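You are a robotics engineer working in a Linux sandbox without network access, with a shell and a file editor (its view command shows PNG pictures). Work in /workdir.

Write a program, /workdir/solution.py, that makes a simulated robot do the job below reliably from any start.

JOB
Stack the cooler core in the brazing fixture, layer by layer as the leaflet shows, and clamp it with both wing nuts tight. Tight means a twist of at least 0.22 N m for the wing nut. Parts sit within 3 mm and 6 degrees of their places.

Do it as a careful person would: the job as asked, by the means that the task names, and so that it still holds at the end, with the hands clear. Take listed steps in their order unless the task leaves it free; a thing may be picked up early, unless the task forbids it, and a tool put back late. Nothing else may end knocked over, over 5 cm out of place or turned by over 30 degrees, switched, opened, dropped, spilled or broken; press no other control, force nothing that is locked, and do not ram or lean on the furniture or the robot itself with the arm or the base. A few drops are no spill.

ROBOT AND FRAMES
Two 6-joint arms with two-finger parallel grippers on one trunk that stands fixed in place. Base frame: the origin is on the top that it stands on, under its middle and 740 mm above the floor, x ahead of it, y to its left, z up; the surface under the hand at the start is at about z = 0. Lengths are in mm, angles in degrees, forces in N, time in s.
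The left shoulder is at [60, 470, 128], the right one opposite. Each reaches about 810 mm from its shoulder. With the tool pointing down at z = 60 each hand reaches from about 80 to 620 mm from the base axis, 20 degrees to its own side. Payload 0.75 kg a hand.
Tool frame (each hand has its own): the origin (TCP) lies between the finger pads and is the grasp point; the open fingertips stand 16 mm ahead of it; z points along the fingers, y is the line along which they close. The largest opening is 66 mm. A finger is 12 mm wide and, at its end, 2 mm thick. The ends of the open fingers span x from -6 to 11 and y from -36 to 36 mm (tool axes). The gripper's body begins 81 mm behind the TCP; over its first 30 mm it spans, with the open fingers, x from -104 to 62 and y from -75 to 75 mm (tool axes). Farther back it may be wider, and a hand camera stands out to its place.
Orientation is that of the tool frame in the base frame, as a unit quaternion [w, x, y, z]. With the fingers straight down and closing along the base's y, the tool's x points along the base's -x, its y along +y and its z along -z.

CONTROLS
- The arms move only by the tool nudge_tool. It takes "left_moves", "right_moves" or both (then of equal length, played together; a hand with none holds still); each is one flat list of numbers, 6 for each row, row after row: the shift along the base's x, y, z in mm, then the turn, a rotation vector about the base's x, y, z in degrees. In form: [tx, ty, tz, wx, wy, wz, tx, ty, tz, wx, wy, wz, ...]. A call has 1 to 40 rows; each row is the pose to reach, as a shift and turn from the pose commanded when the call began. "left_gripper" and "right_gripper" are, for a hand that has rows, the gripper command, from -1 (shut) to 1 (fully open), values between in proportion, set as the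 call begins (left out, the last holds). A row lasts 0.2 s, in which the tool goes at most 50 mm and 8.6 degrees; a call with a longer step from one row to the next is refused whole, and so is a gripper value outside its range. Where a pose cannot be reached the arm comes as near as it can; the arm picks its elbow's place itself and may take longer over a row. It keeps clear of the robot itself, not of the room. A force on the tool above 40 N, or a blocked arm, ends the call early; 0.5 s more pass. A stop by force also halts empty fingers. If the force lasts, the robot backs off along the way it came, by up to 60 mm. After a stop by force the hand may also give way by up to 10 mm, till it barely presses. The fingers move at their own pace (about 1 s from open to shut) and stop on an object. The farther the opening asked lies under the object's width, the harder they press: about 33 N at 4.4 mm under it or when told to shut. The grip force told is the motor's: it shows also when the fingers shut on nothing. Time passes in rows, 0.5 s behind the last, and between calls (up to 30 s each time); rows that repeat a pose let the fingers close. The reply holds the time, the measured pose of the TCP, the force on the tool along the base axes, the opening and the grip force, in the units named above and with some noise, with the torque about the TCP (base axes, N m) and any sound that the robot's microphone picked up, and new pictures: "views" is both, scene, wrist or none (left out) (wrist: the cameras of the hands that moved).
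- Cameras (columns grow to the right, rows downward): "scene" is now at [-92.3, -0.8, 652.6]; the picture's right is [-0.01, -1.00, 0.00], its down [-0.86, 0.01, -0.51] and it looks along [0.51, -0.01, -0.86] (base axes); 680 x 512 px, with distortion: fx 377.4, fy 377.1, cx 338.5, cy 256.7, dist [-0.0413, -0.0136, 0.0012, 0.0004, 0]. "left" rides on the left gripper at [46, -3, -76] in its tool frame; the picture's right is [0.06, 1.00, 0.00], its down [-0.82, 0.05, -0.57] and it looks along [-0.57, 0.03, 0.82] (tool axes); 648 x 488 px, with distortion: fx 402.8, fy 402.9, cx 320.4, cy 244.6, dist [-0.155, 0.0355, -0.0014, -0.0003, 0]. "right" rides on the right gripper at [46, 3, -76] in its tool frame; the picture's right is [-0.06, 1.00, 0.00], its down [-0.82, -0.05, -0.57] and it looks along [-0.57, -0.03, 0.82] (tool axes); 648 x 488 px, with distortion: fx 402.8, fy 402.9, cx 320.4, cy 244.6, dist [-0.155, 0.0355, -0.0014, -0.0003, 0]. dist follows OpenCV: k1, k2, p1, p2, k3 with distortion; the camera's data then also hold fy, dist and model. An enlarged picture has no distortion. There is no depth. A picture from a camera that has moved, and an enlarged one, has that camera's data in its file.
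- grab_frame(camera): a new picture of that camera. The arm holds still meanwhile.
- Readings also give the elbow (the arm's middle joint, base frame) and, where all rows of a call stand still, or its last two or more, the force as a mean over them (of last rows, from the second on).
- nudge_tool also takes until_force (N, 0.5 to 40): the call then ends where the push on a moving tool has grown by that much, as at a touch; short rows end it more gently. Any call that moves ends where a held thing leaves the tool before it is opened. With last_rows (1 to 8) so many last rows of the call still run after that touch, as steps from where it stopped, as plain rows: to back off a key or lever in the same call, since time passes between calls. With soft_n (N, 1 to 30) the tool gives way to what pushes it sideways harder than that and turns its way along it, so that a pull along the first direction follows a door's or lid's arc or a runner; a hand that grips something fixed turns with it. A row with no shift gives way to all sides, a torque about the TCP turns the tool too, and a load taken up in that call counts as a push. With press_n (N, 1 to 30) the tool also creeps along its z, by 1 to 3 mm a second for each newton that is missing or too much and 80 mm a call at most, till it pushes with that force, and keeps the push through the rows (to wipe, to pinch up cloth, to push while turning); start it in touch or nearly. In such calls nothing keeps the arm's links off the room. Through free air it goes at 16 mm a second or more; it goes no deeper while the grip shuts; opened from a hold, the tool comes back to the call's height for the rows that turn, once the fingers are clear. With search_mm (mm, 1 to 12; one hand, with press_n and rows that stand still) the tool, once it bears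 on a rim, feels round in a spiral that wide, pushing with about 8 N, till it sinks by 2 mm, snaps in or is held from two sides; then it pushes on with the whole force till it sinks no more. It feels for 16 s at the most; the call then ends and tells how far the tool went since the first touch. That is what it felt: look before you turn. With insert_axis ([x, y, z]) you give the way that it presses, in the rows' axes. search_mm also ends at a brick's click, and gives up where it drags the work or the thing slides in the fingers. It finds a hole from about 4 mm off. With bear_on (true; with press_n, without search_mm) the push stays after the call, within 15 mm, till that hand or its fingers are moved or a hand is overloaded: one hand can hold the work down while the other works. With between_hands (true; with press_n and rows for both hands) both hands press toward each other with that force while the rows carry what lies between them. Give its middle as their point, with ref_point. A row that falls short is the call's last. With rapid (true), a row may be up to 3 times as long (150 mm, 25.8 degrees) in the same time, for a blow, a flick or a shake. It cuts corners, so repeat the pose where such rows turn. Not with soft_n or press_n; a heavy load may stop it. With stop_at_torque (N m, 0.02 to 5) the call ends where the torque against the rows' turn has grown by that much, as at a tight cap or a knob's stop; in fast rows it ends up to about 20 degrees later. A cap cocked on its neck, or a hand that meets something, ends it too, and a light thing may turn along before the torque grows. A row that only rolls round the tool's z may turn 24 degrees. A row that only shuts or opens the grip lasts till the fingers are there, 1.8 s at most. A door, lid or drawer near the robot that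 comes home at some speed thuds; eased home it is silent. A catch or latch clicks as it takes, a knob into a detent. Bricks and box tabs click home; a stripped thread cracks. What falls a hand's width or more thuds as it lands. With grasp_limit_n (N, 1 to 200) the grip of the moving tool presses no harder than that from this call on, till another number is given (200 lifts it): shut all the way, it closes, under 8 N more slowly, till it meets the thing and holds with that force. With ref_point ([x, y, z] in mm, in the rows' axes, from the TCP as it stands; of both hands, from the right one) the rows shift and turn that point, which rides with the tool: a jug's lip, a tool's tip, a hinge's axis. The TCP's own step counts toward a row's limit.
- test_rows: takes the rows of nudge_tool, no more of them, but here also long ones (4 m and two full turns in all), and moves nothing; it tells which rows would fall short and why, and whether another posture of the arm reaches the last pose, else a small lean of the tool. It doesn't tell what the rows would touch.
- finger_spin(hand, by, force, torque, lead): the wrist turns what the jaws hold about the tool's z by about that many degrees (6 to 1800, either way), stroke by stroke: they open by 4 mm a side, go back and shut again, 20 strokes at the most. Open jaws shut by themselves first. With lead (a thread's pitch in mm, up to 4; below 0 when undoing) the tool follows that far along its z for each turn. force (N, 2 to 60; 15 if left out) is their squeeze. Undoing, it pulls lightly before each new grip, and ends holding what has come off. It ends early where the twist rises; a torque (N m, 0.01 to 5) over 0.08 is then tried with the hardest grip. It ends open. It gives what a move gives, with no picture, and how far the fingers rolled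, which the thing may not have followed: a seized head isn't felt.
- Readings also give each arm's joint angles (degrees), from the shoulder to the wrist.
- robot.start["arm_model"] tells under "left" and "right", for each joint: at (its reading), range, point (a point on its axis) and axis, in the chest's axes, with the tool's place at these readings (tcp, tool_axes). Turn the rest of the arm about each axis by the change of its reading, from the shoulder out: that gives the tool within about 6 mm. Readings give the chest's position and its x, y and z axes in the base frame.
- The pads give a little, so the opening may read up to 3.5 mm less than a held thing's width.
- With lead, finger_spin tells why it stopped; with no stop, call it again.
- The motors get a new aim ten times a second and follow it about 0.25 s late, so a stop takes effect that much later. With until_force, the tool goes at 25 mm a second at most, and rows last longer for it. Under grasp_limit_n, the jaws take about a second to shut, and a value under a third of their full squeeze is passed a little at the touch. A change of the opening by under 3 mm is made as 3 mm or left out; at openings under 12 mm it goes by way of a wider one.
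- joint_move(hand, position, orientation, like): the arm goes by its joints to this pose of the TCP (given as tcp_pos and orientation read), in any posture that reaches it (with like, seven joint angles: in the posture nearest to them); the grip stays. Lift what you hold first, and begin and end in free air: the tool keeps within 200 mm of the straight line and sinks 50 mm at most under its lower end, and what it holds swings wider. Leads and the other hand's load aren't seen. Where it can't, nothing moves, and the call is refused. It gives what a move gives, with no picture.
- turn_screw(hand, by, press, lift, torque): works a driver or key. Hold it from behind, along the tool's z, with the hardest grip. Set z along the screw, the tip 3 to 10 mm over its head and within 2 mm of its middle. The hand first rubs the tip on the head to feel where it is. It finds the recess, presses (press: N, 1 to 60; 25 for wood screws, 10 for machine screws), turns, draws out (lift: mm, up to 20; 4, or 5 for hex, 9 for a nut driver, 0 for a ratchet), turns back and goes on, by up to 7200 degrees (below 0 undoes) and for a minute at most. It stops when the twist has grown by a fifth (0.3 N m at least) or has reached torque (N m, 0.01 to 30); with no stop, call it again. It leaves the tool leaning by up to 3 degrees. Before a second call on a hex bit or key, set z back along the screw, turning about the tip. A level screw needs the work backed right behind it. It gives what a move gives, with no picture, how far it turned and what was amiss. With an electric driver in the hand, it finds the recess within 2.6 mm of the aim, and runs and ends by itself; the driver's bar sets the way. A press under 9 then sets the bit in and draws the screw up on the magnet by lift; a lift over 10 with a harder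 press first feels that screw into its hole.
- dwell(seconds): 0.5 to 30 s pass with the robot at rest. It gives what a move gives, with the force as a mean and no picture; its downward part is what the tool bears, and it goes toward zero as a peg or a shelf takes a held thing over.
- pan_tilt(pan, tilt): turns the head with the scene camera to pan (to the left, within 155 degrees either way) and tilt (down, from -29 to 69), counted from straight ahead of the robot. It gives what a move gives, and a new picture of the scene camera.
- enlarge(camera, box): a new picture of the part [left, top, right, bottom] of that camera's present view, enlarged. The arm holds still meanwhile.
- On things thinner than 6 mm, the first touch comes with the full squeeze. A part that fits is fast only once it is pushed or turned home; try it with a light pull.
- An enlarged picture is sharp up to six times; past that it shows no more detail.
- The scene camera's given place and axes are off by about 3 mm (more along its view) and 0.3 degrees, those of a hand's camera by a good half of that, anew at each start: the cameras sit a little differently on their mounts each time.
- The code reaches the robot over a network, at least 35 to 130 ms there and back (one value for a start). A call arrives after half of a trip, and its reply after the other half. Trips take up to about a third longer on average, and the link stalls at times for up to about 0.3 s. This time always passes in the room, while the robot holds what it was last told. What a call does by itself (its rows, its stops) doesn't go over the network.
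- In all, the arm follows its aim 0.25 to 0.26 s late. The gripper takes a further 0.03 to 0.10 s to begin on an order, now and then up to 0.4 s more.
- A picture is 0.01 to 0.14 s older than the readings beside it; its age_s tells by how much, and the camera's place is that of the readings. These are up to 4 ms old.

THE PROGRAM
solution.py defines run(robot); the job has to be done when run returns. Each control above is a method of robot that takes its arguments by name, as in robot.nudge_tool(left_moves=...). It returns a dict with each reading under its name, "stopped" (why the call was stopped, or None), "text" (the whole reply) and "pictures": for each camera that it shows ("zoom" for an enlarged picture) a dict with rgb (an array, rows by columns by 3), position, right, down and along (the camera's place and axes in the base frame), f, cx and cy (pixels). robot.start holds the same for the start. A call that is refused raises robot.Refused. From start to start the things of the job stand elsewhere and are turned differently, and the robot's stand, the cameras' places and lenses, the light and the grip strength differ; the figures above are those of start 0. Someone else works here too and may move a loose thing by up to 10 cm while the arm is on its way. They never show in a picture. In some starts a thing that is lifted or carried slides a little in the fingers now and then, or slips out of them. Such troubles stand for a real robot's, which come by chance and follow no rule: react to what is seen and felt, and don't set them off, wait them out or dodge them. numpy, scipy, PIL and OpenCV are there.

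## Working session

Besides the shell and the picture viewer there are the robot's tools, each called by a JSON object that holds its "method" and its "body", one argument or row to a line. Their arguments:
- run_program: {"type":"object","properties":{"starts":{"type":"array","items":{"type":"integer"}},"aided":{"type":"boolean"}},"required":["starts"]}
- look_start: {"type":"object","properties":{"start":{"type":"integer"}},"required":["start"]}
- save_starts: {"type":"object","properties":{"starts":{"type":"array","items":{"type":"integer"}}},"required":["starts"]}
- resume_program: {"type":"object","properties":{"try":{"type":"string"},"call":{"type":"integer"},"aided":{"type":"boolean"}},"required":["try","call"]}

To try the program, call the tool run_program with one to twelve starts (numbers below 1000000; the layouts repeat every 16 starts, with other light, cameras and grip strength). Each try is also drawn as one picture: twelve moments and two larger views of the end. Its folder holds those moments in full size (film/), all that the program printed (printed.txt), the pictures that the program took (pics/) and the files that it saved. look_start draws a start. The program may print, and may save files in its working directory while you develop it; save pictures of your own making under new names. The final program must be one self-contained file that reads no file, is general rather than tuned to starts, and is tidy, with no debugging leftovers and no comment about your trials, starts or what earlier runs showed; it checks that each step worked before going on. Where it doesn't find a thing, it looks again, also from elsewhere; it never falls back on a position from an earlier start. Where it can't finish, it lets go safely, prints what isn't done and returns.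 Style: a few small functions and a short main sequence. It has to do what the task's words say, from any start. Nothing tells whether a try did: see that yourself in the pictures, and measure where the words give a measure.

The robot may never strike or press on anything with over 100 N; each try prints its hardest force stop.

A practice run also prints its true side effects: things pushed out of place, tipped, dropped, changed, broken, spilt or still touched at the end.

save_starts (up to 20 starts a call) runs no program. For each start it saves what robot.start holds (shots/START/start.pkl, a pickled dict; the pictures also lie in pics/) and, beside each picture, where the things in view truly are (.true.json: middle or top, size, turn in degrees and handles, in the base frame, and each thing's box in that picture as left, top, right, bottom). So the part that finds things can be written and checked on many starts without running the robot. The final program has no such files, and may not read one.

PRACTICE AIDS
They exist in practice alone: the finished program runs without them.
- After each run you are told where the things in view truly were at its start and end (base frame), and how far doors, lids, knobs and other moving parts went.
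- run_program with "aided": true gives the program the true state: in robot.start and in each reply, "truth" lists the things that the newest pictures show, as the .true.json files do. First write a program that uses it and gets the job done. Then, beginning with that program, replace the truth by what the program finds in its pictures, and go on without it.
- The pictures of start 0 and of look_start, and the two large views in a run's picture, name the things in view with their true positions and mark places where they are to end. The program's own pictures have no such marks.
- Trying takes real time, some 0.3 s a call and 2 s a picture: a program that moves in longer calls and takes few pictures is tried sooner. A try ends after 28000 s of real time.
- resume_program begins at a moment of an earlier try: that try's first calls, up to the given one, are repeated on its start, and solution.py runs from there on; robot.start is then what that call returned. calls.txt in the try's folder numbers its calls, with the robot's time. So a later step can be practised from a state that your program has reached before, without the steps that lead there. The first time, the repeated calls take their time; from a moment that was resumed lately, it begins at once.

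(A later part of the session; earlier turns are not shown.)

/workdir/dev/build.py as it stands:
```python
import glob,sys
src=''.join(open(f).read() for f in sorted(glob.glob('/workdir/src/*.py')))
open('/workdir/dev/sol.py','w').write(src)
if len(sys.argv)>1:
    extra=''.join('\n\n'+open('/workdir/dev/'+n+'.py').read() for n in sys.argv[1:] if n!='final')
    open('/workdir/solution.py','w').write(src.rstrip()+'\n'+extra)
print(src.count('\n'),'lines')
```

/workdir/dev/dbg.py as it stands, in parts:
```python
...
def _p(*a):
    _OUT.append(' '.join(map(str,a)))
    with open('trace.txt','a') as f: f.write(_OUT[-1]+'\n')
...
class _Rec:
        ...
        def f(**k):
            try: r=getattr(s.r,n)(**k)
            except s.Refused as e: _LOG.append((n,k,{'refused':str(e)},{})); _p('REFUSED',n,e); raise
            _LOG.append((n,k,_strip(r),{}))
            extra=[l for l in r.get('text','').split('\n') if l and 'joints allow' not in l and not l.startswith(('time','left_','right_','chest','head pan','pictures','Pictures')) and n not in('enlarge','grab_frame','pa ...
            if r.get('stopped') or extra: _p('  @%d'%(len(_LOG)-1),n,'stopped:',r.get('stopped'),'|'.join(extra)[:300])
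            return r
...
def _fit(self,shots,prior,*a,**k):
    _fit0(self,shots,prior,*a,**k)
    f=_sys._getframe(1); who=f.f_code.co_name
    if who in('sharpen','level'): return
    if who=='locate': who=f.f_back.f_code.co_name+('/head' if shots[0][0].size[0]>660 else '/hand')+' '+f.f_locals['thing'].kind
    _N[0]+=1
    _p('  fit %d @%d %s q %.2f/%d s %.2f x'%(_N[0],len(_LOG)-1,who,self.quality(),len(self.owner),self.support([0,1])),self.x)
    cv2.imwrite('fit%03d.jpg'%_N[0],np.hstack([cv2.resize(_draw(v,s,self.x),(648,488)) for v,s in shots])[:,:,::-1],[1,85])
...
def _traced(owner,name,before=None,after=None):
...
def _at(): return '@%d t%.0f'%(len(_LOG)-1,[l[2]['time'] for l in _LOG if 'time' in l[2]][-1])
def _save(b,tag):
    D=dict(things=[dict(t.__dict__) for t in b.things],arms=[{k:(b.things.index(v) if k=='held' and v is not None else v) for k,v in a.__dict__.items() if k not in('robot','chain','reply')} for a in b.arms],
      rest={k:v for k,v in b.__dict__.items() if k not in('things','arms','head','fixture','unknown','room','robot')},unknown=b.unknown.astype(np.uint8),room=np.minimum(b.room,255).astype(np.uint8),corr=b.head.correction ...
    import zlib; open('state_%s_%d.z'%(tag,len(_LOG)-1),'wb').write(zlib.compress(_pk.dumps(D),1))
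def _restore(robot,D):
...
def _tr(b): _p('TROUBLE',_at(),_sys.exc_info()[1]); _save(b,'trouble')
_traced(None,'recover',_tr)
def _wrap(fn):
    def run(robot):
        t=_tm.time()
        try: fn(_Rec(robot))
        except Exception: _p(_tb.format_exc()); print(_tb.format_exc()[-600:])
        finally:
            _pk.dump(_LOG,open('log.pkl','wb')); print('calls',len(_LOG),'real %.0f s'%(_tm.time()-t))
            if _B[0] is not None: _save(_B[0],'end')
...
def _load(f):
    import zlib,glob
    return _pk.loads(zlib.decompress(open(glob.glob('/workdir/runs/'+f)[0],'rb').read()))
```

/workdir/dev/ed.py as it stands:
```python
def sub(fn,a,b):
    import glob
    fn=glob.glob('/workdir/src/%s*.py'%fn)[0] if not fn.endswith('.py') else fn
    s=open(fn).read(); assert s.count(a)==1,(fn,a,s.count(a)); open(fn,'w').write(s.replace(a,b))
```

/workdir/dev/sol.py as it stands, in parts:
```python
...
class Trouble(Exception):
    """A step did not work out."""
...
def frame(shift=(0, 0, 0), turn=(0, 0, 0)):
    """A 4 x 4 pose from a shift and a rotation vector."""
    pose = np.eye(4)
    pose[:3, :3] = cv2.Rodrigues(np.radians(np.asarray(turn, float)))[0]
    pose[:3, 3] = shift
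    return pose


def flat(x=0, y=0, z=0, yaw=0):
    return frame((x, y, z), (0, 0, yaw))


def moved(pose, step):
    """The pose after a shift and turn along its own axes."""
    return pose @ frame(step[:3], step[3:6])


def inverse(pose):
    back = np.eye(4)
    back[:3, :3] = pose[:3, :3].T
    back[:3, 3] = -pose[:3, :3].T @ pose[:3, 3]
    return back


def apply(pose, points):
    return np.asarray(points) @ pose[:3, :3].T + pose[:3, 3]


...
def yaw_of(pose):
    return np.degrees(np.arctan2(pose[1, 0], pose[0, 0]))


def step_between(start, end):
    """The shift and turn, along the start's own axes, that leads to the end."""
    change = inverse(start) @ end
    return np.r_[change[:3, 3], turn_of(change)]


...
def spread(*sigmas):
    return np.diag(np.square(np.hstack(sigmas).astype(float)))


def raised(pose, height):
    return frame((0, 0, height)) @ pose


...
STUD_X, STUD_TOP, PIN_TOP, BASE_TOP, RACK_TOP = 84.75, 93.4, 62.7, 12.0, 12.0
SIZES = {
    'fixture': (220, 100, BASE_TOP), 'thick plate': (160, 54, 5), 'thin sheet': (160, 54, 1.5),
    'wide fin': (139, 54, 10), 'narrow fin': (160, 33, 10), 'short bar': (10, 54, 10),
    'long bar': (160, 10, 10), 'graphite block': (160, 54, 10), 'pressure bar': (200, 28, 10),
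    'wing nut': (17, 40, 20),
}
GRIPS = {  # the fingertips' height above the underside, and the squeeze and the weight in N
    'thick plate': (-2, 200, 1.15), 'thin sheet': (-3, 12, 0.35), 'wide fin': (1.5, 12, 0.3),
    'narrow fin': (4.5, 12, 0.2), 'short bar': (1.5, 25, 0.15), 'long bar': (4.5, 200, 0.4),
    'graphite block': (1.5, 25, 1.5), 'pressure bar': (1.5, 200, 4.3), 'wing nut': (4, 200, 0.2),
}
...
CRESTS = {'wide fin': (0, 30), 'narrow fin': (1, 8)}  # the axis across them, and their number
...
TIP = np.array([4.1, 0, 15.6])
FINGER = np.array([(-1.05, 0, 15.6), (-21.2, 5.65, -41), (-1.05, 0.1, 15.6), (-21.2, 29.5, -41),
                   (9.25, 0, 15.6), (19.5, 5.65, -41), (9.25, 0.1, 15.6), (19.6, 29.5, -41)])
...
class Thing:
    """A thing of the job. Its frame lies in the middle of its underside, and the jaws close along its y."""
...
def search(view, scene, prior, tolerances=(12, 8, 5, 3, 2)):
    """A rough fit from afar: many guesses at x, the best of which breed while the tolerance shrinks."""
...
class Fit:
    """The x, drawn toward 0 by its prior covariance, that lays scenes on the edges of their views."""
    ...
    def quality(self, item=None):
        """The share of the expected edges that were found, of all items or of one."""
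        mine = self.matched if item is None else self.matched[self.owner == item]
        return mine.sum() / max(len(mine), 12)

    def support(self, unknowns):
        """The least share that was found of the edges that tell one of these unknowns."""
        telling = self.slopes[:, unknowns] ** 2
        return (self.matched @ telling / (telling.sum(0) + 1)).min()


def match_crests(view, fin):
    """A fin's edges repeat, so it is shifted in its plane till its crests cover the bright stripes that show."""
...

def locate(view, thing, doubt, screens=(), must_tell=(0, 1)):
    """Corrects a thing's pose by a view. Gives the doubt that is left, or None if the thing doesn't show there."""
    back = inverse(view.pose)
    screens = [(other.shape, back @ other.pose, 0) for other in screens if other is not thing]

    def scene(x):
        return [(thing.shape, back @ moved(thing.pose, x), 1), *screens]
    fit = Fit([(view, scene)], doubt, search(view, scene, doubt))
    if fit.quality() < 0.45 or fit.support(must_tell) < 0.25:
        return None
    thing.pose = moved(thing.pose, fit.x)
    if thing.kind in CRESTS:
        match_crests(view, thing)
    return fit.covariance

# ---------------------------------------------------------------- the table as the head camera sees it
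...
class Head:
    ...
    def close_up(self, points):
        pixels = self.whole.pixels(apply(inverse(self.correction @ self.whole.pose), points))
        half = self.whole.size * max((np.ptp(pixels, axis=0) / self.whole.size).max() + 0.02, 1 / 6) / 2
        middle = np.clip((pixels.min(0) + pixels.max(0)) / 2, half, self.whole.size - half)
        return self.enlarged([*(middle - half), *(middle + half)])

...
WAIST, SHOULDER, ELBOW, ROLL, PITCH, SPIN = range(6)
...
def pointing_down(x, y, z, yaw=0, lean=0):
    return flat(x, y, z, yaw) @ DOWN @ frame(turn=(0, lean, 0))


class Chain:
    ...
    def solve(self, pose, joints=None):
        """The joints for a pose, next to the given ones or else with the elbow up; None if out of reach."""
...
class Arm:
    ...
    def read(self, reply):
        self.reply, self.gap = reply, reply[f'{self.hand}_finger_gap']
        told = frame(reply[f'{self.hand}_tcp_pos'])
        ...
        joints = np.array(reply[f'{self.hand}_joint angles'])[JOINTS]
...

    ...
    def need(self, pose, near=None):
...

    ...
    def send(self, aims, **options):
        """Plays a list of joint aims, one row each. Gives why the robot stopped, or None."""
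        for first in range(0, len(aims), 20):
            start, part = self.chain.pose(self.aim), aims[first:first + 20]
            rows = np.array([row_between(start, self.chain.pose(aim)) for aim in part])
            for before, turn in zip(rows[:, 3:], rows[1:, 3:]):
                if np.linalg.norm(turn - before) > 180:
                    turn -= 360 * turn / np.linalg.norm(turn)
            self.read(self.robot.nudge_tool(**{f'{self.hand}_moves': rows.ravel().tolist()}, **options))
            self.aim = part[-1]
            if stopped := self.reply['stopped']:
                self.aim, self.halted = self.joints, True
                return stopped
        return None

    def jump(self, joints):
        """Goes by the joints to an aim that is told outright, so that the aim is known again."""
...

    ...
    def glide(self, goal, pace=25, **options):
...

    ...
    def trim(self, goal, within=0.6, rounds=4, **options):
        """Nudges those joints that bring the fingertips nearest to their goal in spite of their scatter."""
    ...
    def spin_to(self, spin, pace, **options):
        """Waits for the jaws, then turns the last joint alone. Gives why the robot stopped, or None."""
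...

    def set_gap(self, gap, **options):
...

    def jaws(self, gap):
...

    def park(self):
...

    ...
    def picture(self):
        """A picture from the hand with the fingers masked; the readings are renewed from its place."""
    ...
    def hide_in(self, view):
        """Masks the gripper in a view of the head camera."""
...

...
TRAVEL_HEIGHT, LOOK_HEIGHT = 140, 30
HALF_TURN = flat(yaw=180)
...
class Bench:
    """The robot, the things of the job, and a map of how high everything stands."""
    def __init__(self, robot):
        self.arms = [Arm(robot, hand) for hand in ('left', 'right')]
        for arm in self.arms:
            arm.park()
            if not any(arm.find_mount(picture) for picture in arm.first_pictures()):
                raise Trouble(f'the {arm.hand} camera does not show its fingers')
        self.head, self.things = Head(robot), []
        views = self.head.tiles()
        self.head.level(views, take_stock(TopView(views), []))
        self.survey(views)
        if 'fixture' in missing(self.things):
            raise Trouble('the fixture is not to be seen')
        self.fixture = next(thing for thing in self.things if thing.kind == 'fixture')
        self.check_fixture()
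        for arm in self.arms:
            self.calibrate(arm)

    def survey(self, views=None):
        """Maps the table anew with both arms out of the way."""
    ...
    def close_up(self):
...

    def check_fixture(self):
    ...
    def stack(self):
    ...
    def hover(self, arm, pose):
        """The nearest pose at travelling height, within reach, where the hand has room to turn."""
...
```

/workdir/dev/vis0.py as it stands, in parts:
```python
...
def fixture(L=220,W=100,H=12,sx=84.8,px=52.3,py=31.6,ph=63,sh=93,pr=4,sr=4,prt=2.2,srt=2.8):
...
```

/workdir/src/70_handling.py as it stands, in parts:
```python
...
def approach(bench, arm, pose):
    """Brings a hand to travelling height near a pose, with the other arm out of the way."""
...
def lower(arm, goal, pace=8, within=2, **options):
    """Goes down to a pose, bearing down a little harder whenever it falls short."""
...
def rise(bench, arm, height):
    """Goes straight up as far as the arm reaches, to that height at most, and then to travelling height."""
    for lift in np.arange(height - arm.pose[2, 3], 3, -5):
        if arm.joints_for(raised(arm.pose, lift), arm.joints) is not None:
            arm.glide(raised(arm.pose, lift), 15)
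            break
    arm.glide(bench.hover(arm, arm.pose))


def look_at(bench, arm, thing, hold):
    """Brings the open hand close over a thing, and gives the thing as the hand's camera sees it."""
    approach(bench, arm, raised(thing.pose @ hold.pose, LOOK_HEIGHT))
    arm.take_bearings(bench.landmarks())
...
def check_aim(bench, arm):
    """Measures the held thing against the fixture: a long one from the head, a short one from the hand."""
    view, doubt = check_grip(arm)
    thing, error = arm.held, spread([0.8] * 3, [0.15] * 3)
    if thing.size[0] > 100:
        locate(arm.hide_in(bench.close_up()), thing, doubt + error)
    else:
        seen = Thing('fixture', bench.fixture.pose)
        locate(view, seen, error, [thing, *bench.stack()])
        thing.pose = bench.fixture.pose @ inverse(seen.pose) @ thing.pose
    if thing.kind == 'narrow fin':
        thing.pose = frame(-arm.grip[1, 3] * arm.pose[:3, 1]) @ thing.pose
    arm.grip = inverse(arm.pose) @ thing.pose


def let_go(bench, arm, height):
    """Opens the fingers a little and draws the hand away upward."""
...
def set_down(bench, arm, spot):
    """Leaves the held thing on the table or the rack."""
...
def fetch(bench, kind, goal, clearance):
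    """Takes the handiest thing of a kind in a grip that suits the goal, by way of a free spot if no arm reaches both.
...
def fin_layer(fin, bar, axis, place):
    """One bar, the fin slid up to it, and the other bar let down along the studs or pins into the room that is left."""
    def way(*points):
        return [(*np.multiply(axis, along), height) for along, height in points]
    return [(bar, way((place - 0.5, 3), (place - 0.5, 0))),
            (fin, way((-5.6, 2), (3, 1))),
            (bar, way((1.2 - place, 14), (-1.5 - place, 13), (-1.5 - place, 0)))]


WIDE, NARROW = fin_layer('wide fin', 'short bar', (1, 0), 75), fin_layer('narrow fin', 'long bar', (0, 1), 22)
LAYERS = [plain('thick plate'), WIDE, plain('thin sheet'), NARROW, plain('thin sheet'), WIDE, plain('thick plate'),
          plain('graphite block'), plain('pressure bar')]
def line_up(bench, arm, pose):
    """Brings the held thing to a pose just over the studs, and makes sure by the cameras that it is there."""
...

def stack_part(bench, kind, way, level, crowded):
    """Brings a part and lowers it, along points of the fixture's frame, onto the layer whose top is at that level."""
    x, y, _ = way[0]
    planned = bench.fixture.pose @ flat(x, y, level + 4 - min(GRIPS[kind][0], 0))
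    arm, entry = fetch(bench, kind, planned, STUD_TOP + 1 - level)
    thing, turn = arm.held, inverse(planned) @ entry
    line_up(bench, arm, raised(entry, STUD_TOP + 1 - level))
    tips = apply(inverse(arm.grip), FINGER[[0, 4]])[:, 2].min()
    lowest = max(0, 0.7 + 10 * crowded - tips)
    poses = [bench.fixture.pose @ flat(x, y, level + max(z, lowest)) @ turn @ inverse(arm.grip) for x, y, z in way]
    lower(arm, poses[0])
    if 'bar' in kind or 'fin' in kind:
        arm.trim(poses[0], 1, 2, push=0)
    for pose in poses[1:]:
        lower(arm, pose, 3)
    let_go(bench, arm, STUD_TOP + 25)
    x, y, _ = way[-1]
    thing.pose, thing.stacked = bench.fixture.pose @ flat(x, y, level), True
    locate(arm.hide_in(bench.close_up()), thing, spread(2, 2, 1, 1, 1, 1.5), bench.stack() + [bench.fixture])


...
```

```bash
cd /workdir/dev; grep -v -E "take_bearings|  top|trim z80" ../runs/025_start7/trace.txt | cut -c1-130 | awk '{ if ($1=="spin" && $4<0.13 && $6>40) next; print }' | head -170
```

```text
 take right wing nut [ 561.2 -356.1    0. ] yaw 136 hold [-4.1  0.   4. ] lean 0 @0 t1241
  lower z34 [ 0.7  1.3  1.2  0.  -0.1  0.1] @4
  fit 2 @5 look_at/hand wing nut q 0.91/105 s 0.88 x [ 0.7  0.1 -0.2 -0.  -0.   0.9]
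  lower z4 [-0.6 -0.3  0.3  0.   0.  -0.1] @7
  trim z4 [-0.6 -0.3  0.3  0.   0.  -0.1] @7
 took gap 38.5 force 25.9 @10 t1263
  fit 3 @13 check_grip/hand wing nut q 0.94/105 s 0.91 x [ 1.2 -0.  -0.6  0.  -0.2  0. ]
  trim z103 [-0.4  0.2 -1.  -0.1  0.   0.1] @16
  fit 4 @17 check_grip/hand wing nut q 0.94/103 s 0.91 x [ 0.2 -0.  -0.2  0.  -0.5  0. ]
  fit 5 @17 check_aim/hand fixture q 0.77/79 s 0.72 x [-0.8 -0.1 -0.1  0.   0.  -0. ]
  trim z103 [-0.4  0.2 -0.2  0.2  0.6  0.1] @19
  fit 6 @20 check_grip/hand wing nut q 0.92/103 s 0.88 x [ 0.1 -0.8 -0.1  0.1 -0.1  0. ]
  fit 7 @20 check_aim/hand fixture q 0.88/85 s 0.89 x [-0.   0.5  0.1 -0.   0.  -0. ]
  trim z104 [ 0.   0.5 -0.1  0.   0.4  0.2] @22
  lower z85 [-0.3  0.2  2.4  0.1 -0.   0.1] @23
  spin 65/65 Tz 0.02 gap 38.5 [259.7 -14.  102.9] [-1.9, -1.3, -3.3] @24
  spin 149/150 Tz 0.06 gap 20.2 [260.5 -15.1  94.3] [-0.9, -3.6, -2.1] @28
  spin 149/150 Tz 0.08 gap 19.4 [260.1 -15.2  95.7] [-1.5, -3.9, -2.1] @31
  spin 150/150 Tz 0.11 gap 19.6 [260.5 -15.4  96.4] [-2.8, -4.1, -2.0] @36
  spin 149/150 Tz 0.05 gap 19.6 [260.8 -14.5  96.4] [2.8, 6.2, 3.2] @39
  spin 150/150 Tz 0.03 gap 19.4 [260.8 -15.7  97.4] [-1.5, -4.8, -2.3] @42
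  spin 149/150 Tz 0.08 gap 19.4 [260.3 -15.3  96. ] [1.3, 0.3, 0.9] @46
  spin 150/150 Tz 0.04 gap 19.6 [261.5 -15.7  96.2] [-0.8, -2.2, -1.5] @49
  spin 150/150 Tz 0.05 gap 20.7 [260.6 -14.8  96.6] [1.3, 3.3, 0.0] @52
  spin 149/150 Tz 0.01 gap 19.4 [261.3 -15.2  96.2] [0.2, -0.8, 0.8] @55
  spin 149/150 Tz 0.04 gap 19.6 [260.6 -15.6  96.3] [-1.6, -4.7, -2.2] @58
  spin 150/150 Tz 0.04 gap 19.3 [260.5 -15.1  95.3] [-2.7, -4.6, -2.5] @62
  @64 nudge_tool stopped: stopped in row 15 (right hand): the torque grew by the amount asked; the commanded pose is now the measu
  spin 70/150 Tz 0.00 gap 19.3 [261.7 -15.   95.5] [1.6, 3.3, 1.5] @64
  spin 77/78 Tz 0.15 gap 20.3 [261.4 -15.5  95.5] [-1.2, -1.6, 0.4] @65
  spin 84/85 Tz 0.18 gap 20.3 [261.2 -15.5  95.4] [0.4, 1.2, 2.2] @66
  spin 93/92 Tz 0.17 gap 20.5 [261.1 -15.4  95.3] [-1.4, -3.6, -0.3] @67
  spin 101/101 Tz 0.21 gap 20.5 [260.9 -15.4  95.4] [-4.6, -10.1, 0.3] @68
  spin 109/109 Tz 0.20 gap 20.9 [260.7 -15.4  95.4] [-0.3, 0.0, 2.7] @69
  spin 117/117 Tz 0.23 gap 20.9 [260.5 -15.6  95.4] [-3.1, -7.2, -1.0] @70
  spin 125/125 Tz 0.25 gap 20.9 [260.3 -15.6  95.6] [-0.8, 0.1, 1.7] @71
  spin 133/133 Tz 0.25 gap 21.1 [260.  -15.6  95.6] [-4.4, -7.5, 0.4] @72
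  spin 141/141 Tz 0.30 gap 21.1 [259.9 -15.6  95.7] [-3.6, -8.5, 0.2] @73
  spin 149/149 Tz 0.32 gap 21.2 [259.7 -15.5  95.8] [-0.5, -1.5, -0.4] @74
  spin 157/157 Tz 0.34 gap 21.2 [259.5 -15.4  95.9] [-4.5, -8.6, -0.2] @75
  spin 165/165 Tz 0.37 gap 21.4 [259.4 -15.3  95.9] [-0.6, -1.0, 0.1] @76
  spin -55/-54 Tz 0.03 gap 19.4 [261.8 -13.1 105.6] [0.0, 0.7, 0.4] @82
  spin -47/-47 Tz 0.05 gap 19.4 [262.2 -12.4 105.7] [2.4, 6.3, 1.3] @83
  spin -39/-39 Tz 0.02 gap 19.4 [261.8 -12.3 105.8] [0.4, 1.1, -0.3] @84
  spin -31/-31 Tz 0.05 gap 19.4 [262.1 -11.8 105.6] [2.9, 6.0, 0.7] @85
  spin -23/-23 Tz 0.03 gap 19.4 [261.9 -11.5 102.4] [3.4, 9.9, 1.3] @86
  spin -15/-15 Tz 0.07 gap 19.6 [262.  -11.8 102.2] [4.7, 8.1, 0.7] @87
  @88 nudge_tool stopped: stopped in row 7 (right hand): the torque grew by the amount asked; the commanded pose is now the measur
  spin -12/-7 Tz 0.04 gap 20.2 [262.3 -12.2 102.2] [1.5, 2.4, 0.8] @88
  fit 8 @90 _exp/hand wing nut q 0.88/131 s 0.78 x [-0.1 -0.3  0.5  0.   0.   3.9]
 take right wing nut [ 560.9 -306.     0. ] yaw 99 hold [-4.1  0.   4. ] lean 0 @92 t1485
  lower z34 [-2.5  0.5  0.8  0.8  1.2  0.1] @97
  fit 10 @98 look_at/hand wing nut q 0.85/105 s 0.74 x [ 0.1  0.7 -0.2 -0.  -0.   1.3]
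  lower z4 [-2.5  0.8  1.1  0.9  1.1  0.1] @101
  trim z4 [0.  1.7 5.4 2.  0.9 0. ] @104
 took gap 38.5 force 25.6 @107 t1513
  lower z40 [ 1.2 -0.6  2.  -1.5 -1.1  0. ] @111
  lower z10 [ 0.7 -1.8  3.  -1.4 -1.2 -0.1] @114
 take left wing nut [140.9  -2.    0. ] yaw -0 hold [-4.1  0.   4. ] lean 0 @117 t1536
  lower z34 [ 0.4 -0.6 -1.5  0.1  0.1  0.2] @124
  fit 12 @125 look_at/hand wing nut q 0.84/109 s 0.83 x [ 0.2 -0.2 -0.1  0.  -0.   0.1]
  lower z4 [-0.2  1.1 -0.3  0.2  0.   0.1] @127
  trim z4 [-0.4  0.7  0.   0.1  0.  -0. ] @128
 took gap 38.3 force 26.3 @131 t1570
  fit 13 @133 check_grip/hand wing nut q 0.93/102 s 0.88 x [-0.2  0.1  0.7  0.   0.3  0. ]
  trim z102 [ 0.1  0.  -0.3 -0.2 -0.  -0. ] @136
  fit 14 @137 check_grip/hand wing nut q 0.93/104 s 0.87 x [-0.1 -0.   0.3  0.   0.1 -0. ]
  fit 15 @137 check_aim/hand fixture q 0.90/60 s 0.79 x [ 0.1  0.   0.1 -0.  -0.  -0. ]
  trim z102 [-0.2  0.3 -0.1 -0.2  0.1 -0. ] @137
  lower z83 [ 0.4 -1.3  1.1 -0.3 -0.4 -0.1] @138
  spin 123/123 Tz 0.04 gap 36.5 [259.9 156.  100.1] [-0.9, 2.8, 2.3] @139
  spin 149/150 Tz 0.02 gap 19.3 [259.9 154.7  94.9] [-0.5, -0.6, 0.1] @144
  spin 149/150 Tz 0.07 gap 19.6 [259.4 154.9  95. ] [0.4, 0.9, 0.2] @148
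  spin 150/150 Tz 0.02 gap 16.7 [259.6 155.2  95.7] [-0.5, -0.6, 1.9] @152
  spin 149/150 Tz 0.14 gap 19.4 [259.4 155.2  96.1] [-1.0, 1.9, 0.4] @155
  spin 149/150 Tz 0.08 gap 19.6 [259.4 155.   96.6] [-1.4, 2.0, -1.0] @158
  spin 149/150 Tz 0.04 gap 19.4 [260.  154.2  94.7] [2.9, -2.1, 1.9] @162
  spin 150/150 Tz 0.03 gap 19.6 [259.4 155.   95. ] [0.9, -0.9, 1.5] @166
  spin 149/150 Tz 0.06 gap 20.2 [259.  154.6  95.4] [-0.1, -0.1, 1.7] @169
  spin 149/150 Tz 0.04 gap 19.4 [259.7 154.3  94.9] [0.8, -2.0, 1.8] @173
  spin 150/150 Tz 0.06 gap 19.6 [259.2 154.7  95.2] [0.9, -0.1, 1.7] @177
  spin 150/150 Tz 0.04 gap 20.5 [258.8 154.6  95.6] [-1.5, 1.1, 0.5] @181
  spin 149/150 Tz 0.08 gap 19.6 [259.6 154.7  95.8] [-1.0, 0.8, -1.1] @184
  @186 nudge_tool stopped: stopped in row 18 (left hand): the torque grew by the amount asked; the commanded pose is now the measu
  spin 106/150 Tz -0.02 gap 18.0 [258.4 154.1  95.9] [0.3, -2.1, 0.6] @186
  spin 113/114 Tz 0.12 gap 18.7 [258.1 154.2  95.8] [-1.0, 0.9, -2.3] @187
  spin 121/121 Tz 0.07 gap 18.7 [258.1 154.5  95.8] [-2.0, 0.8, 0.6] @188
  spin 129/129 Tz 0.18 gap 18.9 [258.2 154.7  95.8] [-2.4, 3.4, -3.8] @189
  spin 137/137 Tz 0.17 gap 19.1 [258.2 155.1  95.8] [-1.7, 3.0, -3.1] @190
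  spin 145/145 Tz 0.21 gap 19.1 [258.1 155.5  95.9] [-1.4, 3.3, -4.4] @191
  spin 153/153 Tz 0.16 gap 19.1 [258.2 155.9  95.9] [-3.2, 5.1, -5.5] @192
  spin 161/161 Tz 0.19 gap 19.3 [258.5 156.2  96.1] [-3.1, 5.3, -5.4] @193
  spin -58/-58 Tz -0.03 gap 19.3 [261.3 154.2 103.1] [-2.2, 2.6, -1.3] @199
  spin -51/-50 Tz 0.04 gap 19.3 [261.3 153.3 103.5] [0.7, 0.2, 0.6] @200
  spin -43/-43 Tz 0.07 gap 19.3 [262.  152.9 103.5] [-1.5, 2.5, -0.8] @201
  spin -35/-35 Tz 0.04 gap 19.3 [262.4 152.4 103.6] [1.2, -2.2, 1.7] @202
  spin -27/-27 Tz 0.05 gap 19.3 [261.8 152.8 103.5] [1.7, -1.2, 0.9] @203
  spin -19/-19 Tz -0.03 gap 19.3 [261.9 152.4 103.4] [1.2, -1.4, 0.5] @204
  spin -12/-11 Tz 0.20 gap 20.0 [261.3 152.  103.3] [1.3, -3.2, 6.8] @205
  spin -4/-4 Tz 0.25 gap 20.0 [261.  151.9 103.3] [1.4, -4.3, 5.3] @206
  spin 4/4 Tz 0.28 gap 20.0 [260.9 152.  103.4] [-0.1, -3.3, 4.2] @207
  spin 12/12 Tz 0.26 gap 20.2 [260.6 151.9 103.3] [0.2, -2.3, 4.9] @208
  spin 20/20 Tz 0.32 gap 20.2 [260.  151.9 103.1] [-0.8, -0.5, 4.2] @209
  spin 28/28 Tz 0.31 gap 20.2 [259.7 151.9 103.1] [-1.5, -1.2, 6.9] @210
  spin 35/36 Tz 0.37 gap 20.2 [259.6 152.2 103.3] [-1.2, -3.0, 6.6] @211
  spin 44/43 Tz 0.36 gap 20.3 [259.4 152.4 103.2] [-1.4, -0.7, 6.9] @212
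  spin 52/52 Tz 0.36 gap 20.3 [259.2 152.6 103.2] [-2.4, -0.4, 7.7] @213
  spin 59/60 Tz 0.49 gap 20.3 [259.1 152.9 103. ] [-3.1, 1.5, 5.4] @214
  fit 16 @216 _exp/hand wing nut q 0.80/111 s 0.67 x [-0.9  0.1  0.9  0.  -0.   5.1]
  lower z100 [-0.5 -0.9 -0.5 -0.   0.  -0.1] @224
  lower z80 [ 0.3 -0.7  0.1 -0.2 -0.  -0.1] @225
  spin -52/-52 Tz 0.05 gap 19.6 [260.9 -14.7  94.4] [2.2, 3.1, 0.1] @227
  spin -44/-44 Tz 0.04 gap 19.6 [260.8 -14.7  94.7] [-1.6, -1.7, -1.8] @228
  spin -36/-36 Tz 0.04 gap 19.6 [260.6 -15.3  95.2] [-1.4, -3.7, -2.1] @229
  spin -28/-28 Tz 0.07 gap 19.6 [260.9 -15.4  95.8] [-1.8, -4.0, -2.5] @230
  spin -20/-20 Tz 0.11 gap 20.2 [261.4 -14.5  96. ] [1.9, 1.8, -1.5] @231
  spin -13/-12 Tz 0.30 gap 20.9 [262.3 -13.6  96.4] [2.9, 6.6, 0.3] @232
  spin -6/-5 Tz 0.40 gap 21.1 [262.3 -13.8  96.4] [1.9, 3.3, 0.7] @233
  fit 17 @235 _exp/hand wing nut q 0.85/136 s 0.80 x [ 0.  -0.3  0.1  0.  -0.   1.3]
  lower z100 [-0.4 -0.1  0.6  0.  -0.1  0.1] @243
  lower z80 [-0.  -0.8  0.1 -0.  -0.1  0. ] @244
  spin 19/19 Tz 0.00 gap 19.4 [260.5 155.3  95.5] [-1.3, 4.4, -2.2] @247
  spin 27/27 Tz 0.00 gap 19.4 [260.9 154.6  95.6] [-0.4, 0.6, -0.8] @248
  spin 35/35 Tz 0.04 gap 19.4 [260.8 154.   96. ] [0.0, -0.8, 0.1] @249
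  spin 43/43 Tz -0.05 gap 19.4 [260.8 154.5  96.1] [-0.4, 1.0, -1.0] @250
  spin 50/51 Tz 0.07 gap 19.4 [260.5 153.8  95.9] [0.8, -1.9, -0.4] @251
  @252 nudge_tool stopped: stopped in row 8 (left hand): the torque grew by the amount asked; the commanded pose is now the measur
  spin 57/58 Tz 0.09 gap 20.5 [259.5 153.6  96.1] [0.2, -0.8, 0.3] @252
  fit 18 @254 _exp/hand wing nut q 0.74/141 s 0.66 x [ 0.1 -0.2 -0.2  0.  -0.   1. ]
```

```bash
cd /workdir/dev; python3 - <<'E'
from ed import sub
sub('50','''            start, part = self.chain.pose(self.aim), aims[first:first + 20]
''','''            start, part, lag = self.chain.pose(self.aim), aims[first:first + 20], self.joints - self.aim
''')
sub('50','''                self.aim, self.halted = self.joints, True
''','''                self.aim, self.halted = self.joints - lag, True
''')
sub('30','''def locate(view, thing, doubt, screens=(), must_tell=(0, 1)):
    """Corrects a thing's pose by a view. Gives the doubt that is left, or None if the thing doesn't show there."""
    back = inverse(view.pose)
    screens = [(other.shape, back @ other.pose, 0) for other in screens if other is not thing]

    def scene(x):
        return [(thing.shape, back @ moved(thing.pose, x), 1), *screens]
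    fit = Fit([(view, scene)], doubt, search(view, scene, doubt))
    if fit.quality() < 0.45 or fit.support(must_tell) < 0.25:
        return None
    thing.pose = moved(thing.pose, fit.x)
    if thing.kind in CRESTS:
        match_crests(view, thing)
    return fit.covariance
''','''def locate(view, thing, doubt, screens=(), must_tell=(0, 1), guesses=None):
    """Corrects a thing's pose, or the best of several guesses at it, by a view.

    Gives the doubt that is left, or None if the thing doesn't show there.
    """
    back = inverse(view.pose)
    screens = [(other.shape, back @ other.pose, 0) for other in screens if other is not thing]

    def fitted(pose):
        def scene(x):
            return [(thing.shape, back @ moved(pose, x), 1), *screens]
        return Fit([(view, scene)], doubt, search(view, scene, doubt)), pose
    fit, pose = max(map(fitted, guesses or [thing.pose]), key=lambda entry: entry[0].quality())
    if fit.quality() < 0.45 or fit.support(must_tell) < 0.25:
        return None
    thing.pose = moved(pose, fit.x)
    if thing.kind in CRESTS:
        match_crests(view, thing)
    return fit.covariance
''')
sub('70','''    arm.glide(bench.hover(arm, arm.pose))


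def look_at''','''    arm.glide(bench.hover(arm, arm.pose))
    if arm.halted:
        arm.jump(arm.aim)


def look_at''')
s=open('/workdir/src/70_handling.py').read()
i=s.index('def stack_part')
s=s[:i]+'''def in_place(bench, arm, thing):
    """Checks by the head camera that a part lies where it should."""
    seen = Thing(thing.kind, thing.pose)
    screens = [other for other in bench.stack() if other is not thing] + [bench.fixture]
    if locate(arm.hide_in(bench.close_up()), seen, spread(2, 2, 1, 1, 1, 1.5), screens) is None:
        return False
    error = np.abs(step_between(thing.pose, seen.pose))
    if thing.kind in CRESTS:
        error[CRESTS[thing.kind][0]] = 0
    return (error < (2.5, 2.5, 2.5, 4, 3, 4)).all()


def stack_part(bench, kind, way, level, crowded):
    """Brings a part and lowers it, along points of the fixture's frame, onto the layer whose top is at that level."""
    x, y, _ = way[0]
    planned = bench.fixture.pose @ flat(x, y, level + 4 - min(GRIPS[kind][0], 0))
    arm, entry = fetch(bench, kind, planned, STUD_TOP + 1 - level)
    thing, turn = arm.held, inverse(planned) @ entry
    line_up(bench, arm, raised(entry, STUD_TOP + 1 - level))
    tips = apply(inverse(arm.grip), FINGER[[0, 4]])[:, 2].min()
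    lowest = max(0, 0.7 + 10 * crowded - tips)
    poses = [bench.fixture.pose @ flat(x, y, level + max(z, lowest)) @ turn @ inverse(arm.grip) for x, y, z in way]
    lower(arm, poses[0])
    if 'bar' in kind or 'fin' in kind:
        arm.trim(poses[0], 1, 2, push=0)
    for pose in poses[1:]:
        lower(arm, pose, 3)
    let_go(bench, arm, STUD_TOP + 25)
    x, y, _ = way[-1]
    thing.pose = bench.fixture.pose @ flat(np.clip(x, -75, 75) * ('bar' in kind), y * ('bar' in kind), level)
    if not in_place(bench, arm, thing):
        raise Trouble(f'the {kind} does not lie in its place')
    thing.stacked = True
'''
open('/workdir/src/70_handling.py','w').write(s)
sub('70',"(fin, way((-5.6, 2), (3, 1))),","(fin, way((-5.6, 2), (3.5, 1))),")
sub('70','''    if thing.kind == 'narrow fin':
        thing.pose = frame(-arm.grip[1, 3] * arm.pose[:3, 1]) @ thing.pose
''','''    if thing.kind == 'narrow fin':
        thing.pose = frame(-arm.grip[1, 3] * arm.pose[:3, 1]) @ thing.pose
''')
sub('60','''        self.check_fixture()
        for arm''','''        if self.fixture.pose[0, 1] < 0:
            self.fixture.pose = self.fixture.pose @ HALF_TURN
        self.check_fixture()
        for arm''')
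E
cat > ../src/80_nuts.py <<'E'


# ---------------------------------------------------------------- the wing nuts

THREAD_TOP, TIGHT = 81.0, 0.37  # mm, N m
STROKE_END, STROKE, WING_LEAD = 150, 215, 45  # a finger's edge meets a wing this far past the middle between the two
CLEAR_GAP, DRIVING_GAP = 54, 19.5


def start_nut(bench, x):
    """Lets a wing nut down over a stud's plain tip and turns it into the thread."""
    arm, entry = fetch(bench, 'wing nut', bench.fixture.pose @ flat(x, 0, THREAD_TOP, 90), 20)
    if arm.need(entry @ inverse(arm.grip))[SPIN] * arm.chain.sense > 12:
        entry = entry @ HALF_TURN
    line_up(bench, arm, raised(entry, STUD_TOP + 5 - THREAD_TOP))
    lower(arm, raised(entry, -2) @ inverse(arm.grip), 3, 4)
    arm.spin_to(min(arm.spin + 180, 165), 15)
    nut = arm.held
    nut.stacked, nut.arm = True, arm
    let_go(bench, arm, 0)
    nut.pose = flat(*entry[:3, 3], yaw_of(nut.pose))


def between_wings(nut, level):
    """The pose, and the wrist's angle, with the fingers midway between a nut's wings and a stroke ahead of them."""
    pose = pointing_down(*nut.pose[:2, 3], level + 5 + TIP[2], yaw_of(nut.pose) + 90)
    arm, first = nut.arm, STROKE_END - STROKE - 20
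    spin = arm.chain.solve(pose)[SPIN] * arm.chain.sense - arm.errors[SPIN] * arm.chain.sense
    start = first + (spin - first) % 180
    return pose @ flat(yaw=start - spin), start


def look_at_nut(nut):
    """Finds how a nut's wings stand, and gives its height."""
    seen, guesses = Thing(nut.kind, nut.pose), [nut.pose @ flat(yaw=yaw) for yaw in range(0, 180, 30)]
    if locate(nut.arm.picture(), seen, spread(1, 1, 3, 0.3, 0.3, 10), guesses=guesses) is None:
        raise Trouble('a wing nut does not show on its stud')
    nut.pose = flat(*nut.pose[:2, 3], seen.pose[2, 3], yaw_of(seen.pose))
    return seen.pose[2, 3]


def drive_wings(nut, level, snug):
    """Pushes the wings round with the fingers' edges, in small steps once the nut is snug. Tells if it got tight."""
    arm, tight = nut.arm, False
    for _ in range(18):
        pose, start = between_wings(nut, level)
        arm.spin_to(start, 22, **arm.jaws(CLEAR_GAP))
        arm.trim(pose, 1.6, push=0)
        snug = snug or arm.spin_to(STROKE_END, 14, stop_at_torque=0.12, **arm.jaws(DRIVING_GAP))
        while snug and not tight and arm.spin < STROKE_END + 10:
            stopped = arm.spin_to(arm.spin + 8, 2, stop_at_torque=0.25, **arm.jaws(DRIVING_GAP))
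            tight = 'torque' in (stopped or '') or arm.reply[f'{arm.hand}_torque'][2] > TIGHT
        nut.pose = flat(*nut.pose[:3, 3], yaw_of(arm.pose) + 90 + WING_LEAD)
        if tight:
            break
    arm.spin_to(arm.spin - WING_LEAD, 10, **arm.jaws(CLEAR_GAP))
    return tight


def tighten_nut(bench, x, level):
    """Screws a stud's nut down till it is tight, and sees that it then sits on the pressure bar."""
    stud = apply(bench.fixture.pose, (x, 0, level))
    nut = min((t for t in bench.stack() if t.kind == 'wing nut'), key=lambda t: np.linalg.norm(t.pose[:3, 3] - stud))
    arm, (pose, _) = nut.arm, between_wings(nut, level)
    approach(bench, arm, raised(pose, LOOK_HEIGHT))
    lower(arm, raised(pose, LOOK_HEIGHT), 25, 6, **arm.jaws(CLEAR_GAP))
    lower(arm, pose)
    if not drive_wings(nut, level, snug=look_at_nut(nut) < level + 2.5):
        raise Trouble('a wing nut does not get tight')
    if look_at_nut(nut) > level + 3.5:
        raise Trouble('a wing nut is stuck above the pressure bar')
    rise(bench, arm, STUD_TOP + 40)
E
cat > ../src/90_main.py <<'E'


# ---------------------------------------------------------------- the job

def recover(bench):
    """Draws both hands back, lays down what one still holds, and maps the table anew."""
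    for arm in bench.arms:
        if arm.held and arm.gap < 3:
            arm.held = None
        if arm.held is None:
            arm.set_gap(arm.gap + 11 if arm.gap > 3 else 0)
        if arm.pose[2, 3] < TRAVEL_HEIGHT - 10 or arm.halted:
            rise(bench, arm, STUD_TOP + 25)
        if arm.held:
            set_down(bench, arm, arm.held.home)
    bench.survey()


def persist(bench, step, *details):
    """Tries a step till it works, with a new look at the table after each failure."""
    for left in range(3, -1, -1):
        try:
            return step(bench, *details)
        except Trouble as trouble:
            if not left:
                raise
            print(f'Trying again: {trouble}.')
            recover(bench)


def job():
    """The steps in their order, each with its name."""
    yield 'sort the plates', sort_plates
    level = BASE_TOP
    for number, layer in enumerate(LAYERS, 1):
        for count, (kind, way) in enumerate(layer):
            yield f'lay a {kind} in layer {number}', stack_part, kind, way, level, layer is NARROW and count > 0
        level += SIZES[kind][2]
    for name, x in (('right', STUD_X), ('left', -STUD_X)):
        yield f'put the {name} wing nut on', start_nut, x
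        yield f'tighten the {name} wing nut', tighten_nut, x, level
    yield 'check the right wing nut again', tighten_nut, STUD_X, level


def run(robot):
    steps, bench = list(job()), None
    try:
        bench = Bench(robot)
        while steps:
            persist(bench, *steps[0][1:])
            steps.pop(0)
        for arm in bench.arms:
            arm.park()
        print('The core is stacked and both wing nuts are tight.')
    except Trouble as trouble:
        print(f'Giving up: {trouble}. Not done: {"; ".join(step[0] for step in steps)}.')
E
python3 - <<'E'
s=open('/workdir/dev/dbg.py').read()
s=s.replace("_traced(None,'recover',_tr)","""_traced(None,'recover',_tr)
_traced(None,'start_nut',lambda b,*a,**k:(_p('== nut',_at()),_save(b,'nut')))
_traced(None,'tighten_nut',lambda b,*a,**k:(_p('== tighten',_at()),_save(b,'tighten')))
_traced(None,'look_at_nut',None,lambda r,nut:_p('  nut z %.1f'%r))
_traced(None,'in_place',None,lambda r,*a:_p('  in_place',r))
def _st(r,arm,spin,pace,**k):
    if pace<20: _p('  spin %.0f/%.0f Tz %.2f gap %.1f'%(arm.spin,spin,arm.reply[arm.hand+'_torque'][2],arm.gap),arm.pose[:3,3],'@%d'%(len(_LOG)-1))
_traced(Arm,'spin_to',None,_st)""")
s=s.replace("if who=='locate': who=f.f_back.f_code.co_name","if who=='fitted': f=f.f_back; who=f.f_back.f_code.co_name")
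s=s.replace("if who in('sharpen','level'): return","if who in('sharpen','level') or (who=='fitted' and f.f_back.f_locals.get('guesses') and self.quality()<.6): return")
open('/workdir/dev/dbg.py','w').write(s)
E
echo 'run=_wrap(run)' > x0.py
cat > x8.py <<'E'
def _exp(robot):
    bench=_restore(robot,_load('016_start7/state_end_*.z'))
    for a in bench.arms: a.read(robot.start)
    for step in list(job())[-5:]: persist(bench,*step[1:])
    for arm in bench.arms: arm.park()
run=_wrap(_exp)
E
python3 build.py dbg x8; python3 -c "import sol; [print(s[0],s[2:]) for s in sol.job()]" | cut -c1-150
```

```text
1449 lines
sort the plates ()
lay a thick plate in layer 1 ('thick plate', [(0, 0, 3), (0, 0, 0)], 12.0, False)
lay a short bar in layer 2 ('short bar', [(np.float64(74.5), np.float64(0.0), 3), (np.float64(74.5), np.float64(0.0), 0)], 17.0, False)
lay a wide fin in layer 2 ('wide fin', [(np.float64(-5.6), np.float64(-0.0), 2), (np.float64(3.5), np.float64(0.0), 1)], 17.0, False)
lay a short bar in layer 2 ('short bar', [(np.float64(-73.8), np.float64(-0.0), 14), (np.float64(-76.5), np.float64(-0.0), 13), (np.float64(-76.5), np
lay a thin sheet in layer 3 ('thin sheet', [(0, 0, 3), (0, 0, 0)], 27.0, False)
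lay a long bar in layer 4 ('long bar', [(np.float64(0.0), np.float64(21.5), 3), (np.float64(0.0), np.float64(21.5), 0)], 28.5, False)
lay a narrow fin in layer 4 ('narrow fin', [(np.float64(-0.0), np.float64(-5.6), 2), (np.float64(0.0), np.float64(3.5), 1)], 28.5, True)
lay a long bar in layer 4 ('long bar', [(np.float64(-0.0), np.float64(-20.8), 14), (np.float64(-0.0), np.float64(-23.5), 13), (np.float64(-0.0), np.fl
lay a thin sheet in layer 5 ('thin sheet', [(0, 0, 3), (0, 0, 0)], 38.5, False)
lay a short bar in layer 6 ('short bar', [(np.float64(74.5), np.float64(0.0), 3), (np.float64(74.5), np.float64(0.0), 0)], 40.0, False)
lay a wide fin in layer 6 ('wide fin', [(np.float64(-5.6), np.float64(-0.0), 2), (np.float64(3.5), np.float64(0.0), 1)], 40.0, False)
lay a short bar in layer 6 ('short bar', [(np.float64(-73.8), np.float64(-0.0), 14), (np.float64(-76.5), np.float64(-0.0), 13), (np.float64(-76.5), np
lay a thick plate in layer 7 ('thick plate', [(0, 0, 3), (0, 0, 0)], 50.0, False)
lay a graphite block in layer 8 ('graphite block', [(0, 0, 3), (0, 0, 0)], 55.0, False)
lay a pressure bar in layer 9 ('pressure bar', [(0, 0, 3), (0, 0, 0)], 65.0, False)
put the right wing nut on (84.75,)
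tighten the right wing nut (84.75, 75.0)
put the left wing nut on (-84.75,)
tighten the left wing nut (-84.75, 75.0)
check the right wing nut again (84.75, 75.0)
```

{"method": "resume_program", "body": {
  "try": "016_start7",
  "call": 586
}}

```text
start 7: the program crashed; ended at 1287 s after 22 calls; force stops 0; side effects: none; picture: runs/026_start7/film.png
truly, at the start (base frame, mm): thick side plate middle [436.0, -130.0, 15.0], turned -83.0 degrees; short bar middle [284.0, -291.0, 5.0], turned 142.0 degrees; short bar middle [323.0, -364.0, 5.0], turned -121.0 degrees; wide fin middle [322.0, 294.0, 5.0], turned -98.0 degrees; thin parting sheet middle [352.0, -139.0, 13.0], turned -83.0 degrees; long bar middle [529.0, 326.0, 5.0], turned 120.0 degrees; long bar middle [446.0, 318.0, 5.0], turned 92.0 degrees; narrow fin middle [400.0, 296.0, 5.0], turned -88.0 degrees; thin parting sheet middle [268.0, -149.0, 13.0], turned -83.0 degrees; short bar middle [429.0, -2.0, 5.0], turned 88.0 degrees; short bar middle [547.0, 211.0, 5.0], turned 2.0 degrees; wide fin middle [160.0, 264.0, 5.0], turned -3.0 degrees; thick side plate middle [183.0, -159.0, 15.0], turned -83.0 degrees; graphite block middle [377.0, 108.0, 5.0], turned -103.0 degrees; pressure bar middle [487.0, 91.0, 5.0], turned -89.0 degrees; wing nut middle [559.0, -355.0, 10.0], turned 47.0 degrees
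truly, at the end (base frame, mm): thick side plate middle [261.0, 70.0, 14.0], turned 90.0 degrees; wide fin middle [260.0, 69.0, 45.0], turned 90.0 degrees; thin parting sheet middle [261.0, 70.0, 39.0], turned 90.0 degrees; long bar middle [237.0, 72.0, 33.0], turned -90.0 degrees; thin parting sheet middle [260.0, 69.0, 28.0], turned 90.0 degrees; wide fin middle [260.0, 69.0, 22.0], turned 90.0 degrees; thick side plate middle [260.0, 70.0, 52.0], turned 90.0 degrees; graphite block middle [260.0, 71.0, 59.0], turned 90.0 degrees; pressure bar middle [260.0, 70.0, 69.0], turned 90.0 degrees; wing nut middle [260.0, -15.0, 92.0], turned -90.0 degrees; wing nut middle [559.0, -306.0, 10.0], turned -170.0 degrees; brazing fixture middle [260.0, 70.0, 47.0], turned -90.0 degrees; sheet rest middle [310.0, -144.0, 6.0], turned -83.0 degrees; short threaded boss middle [245.0, 540.0, 12.0], turned 0.0 degrees; star knob middle [320.0, 540.0, 14.0], turned 0.0 degrees; foot plate middle [245.0, 622.0, 8.0], turned -90.0 degrees
*a,**k)
               ~~~~~~^^^^^^^^
  File "solution.py", line 1523, in <lambda>
    _traced(None,'tighten_nut',lambda b,*a,**k:(_p('== tighten',_at()),_save(b,'tighten')))
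                                                                       ~~~~~^^^^^^^^^^^^^
  File "solution.py", line 1503, in _save
    import zlib; open('state_%s_%d.z'%(tag,len(_LOG)-1),'wb').write(zlib.compress(_pk.dumps(D),1))
                                                                                  ~~~~~~~~~^^^
_pickle.PicklingError: Can't pickle <class '<run_path>.Arm'>: import of module '<run_path>' failed

calls 23 real 29 s
Traceback (most recent call last):
  File "solution.py", line 1536, in run
    if _B[0] is not None: _save(_B[0],'end')
                          ~~~~~^^^^^^^^^^^^^
  File "solution.py", line 1503, in _save
    import zlib; open('state_%s_%d.z'%(tag,len(_LOG)-1),'wb').write(zlib.compress(_pk.dumps(D),1))
                                                                                  ~~~~~~~~~^^^
_pickle.PicklingError: Can't pickle <class '<run_path>.Arm'>: import of module '<run_path>' failed
```

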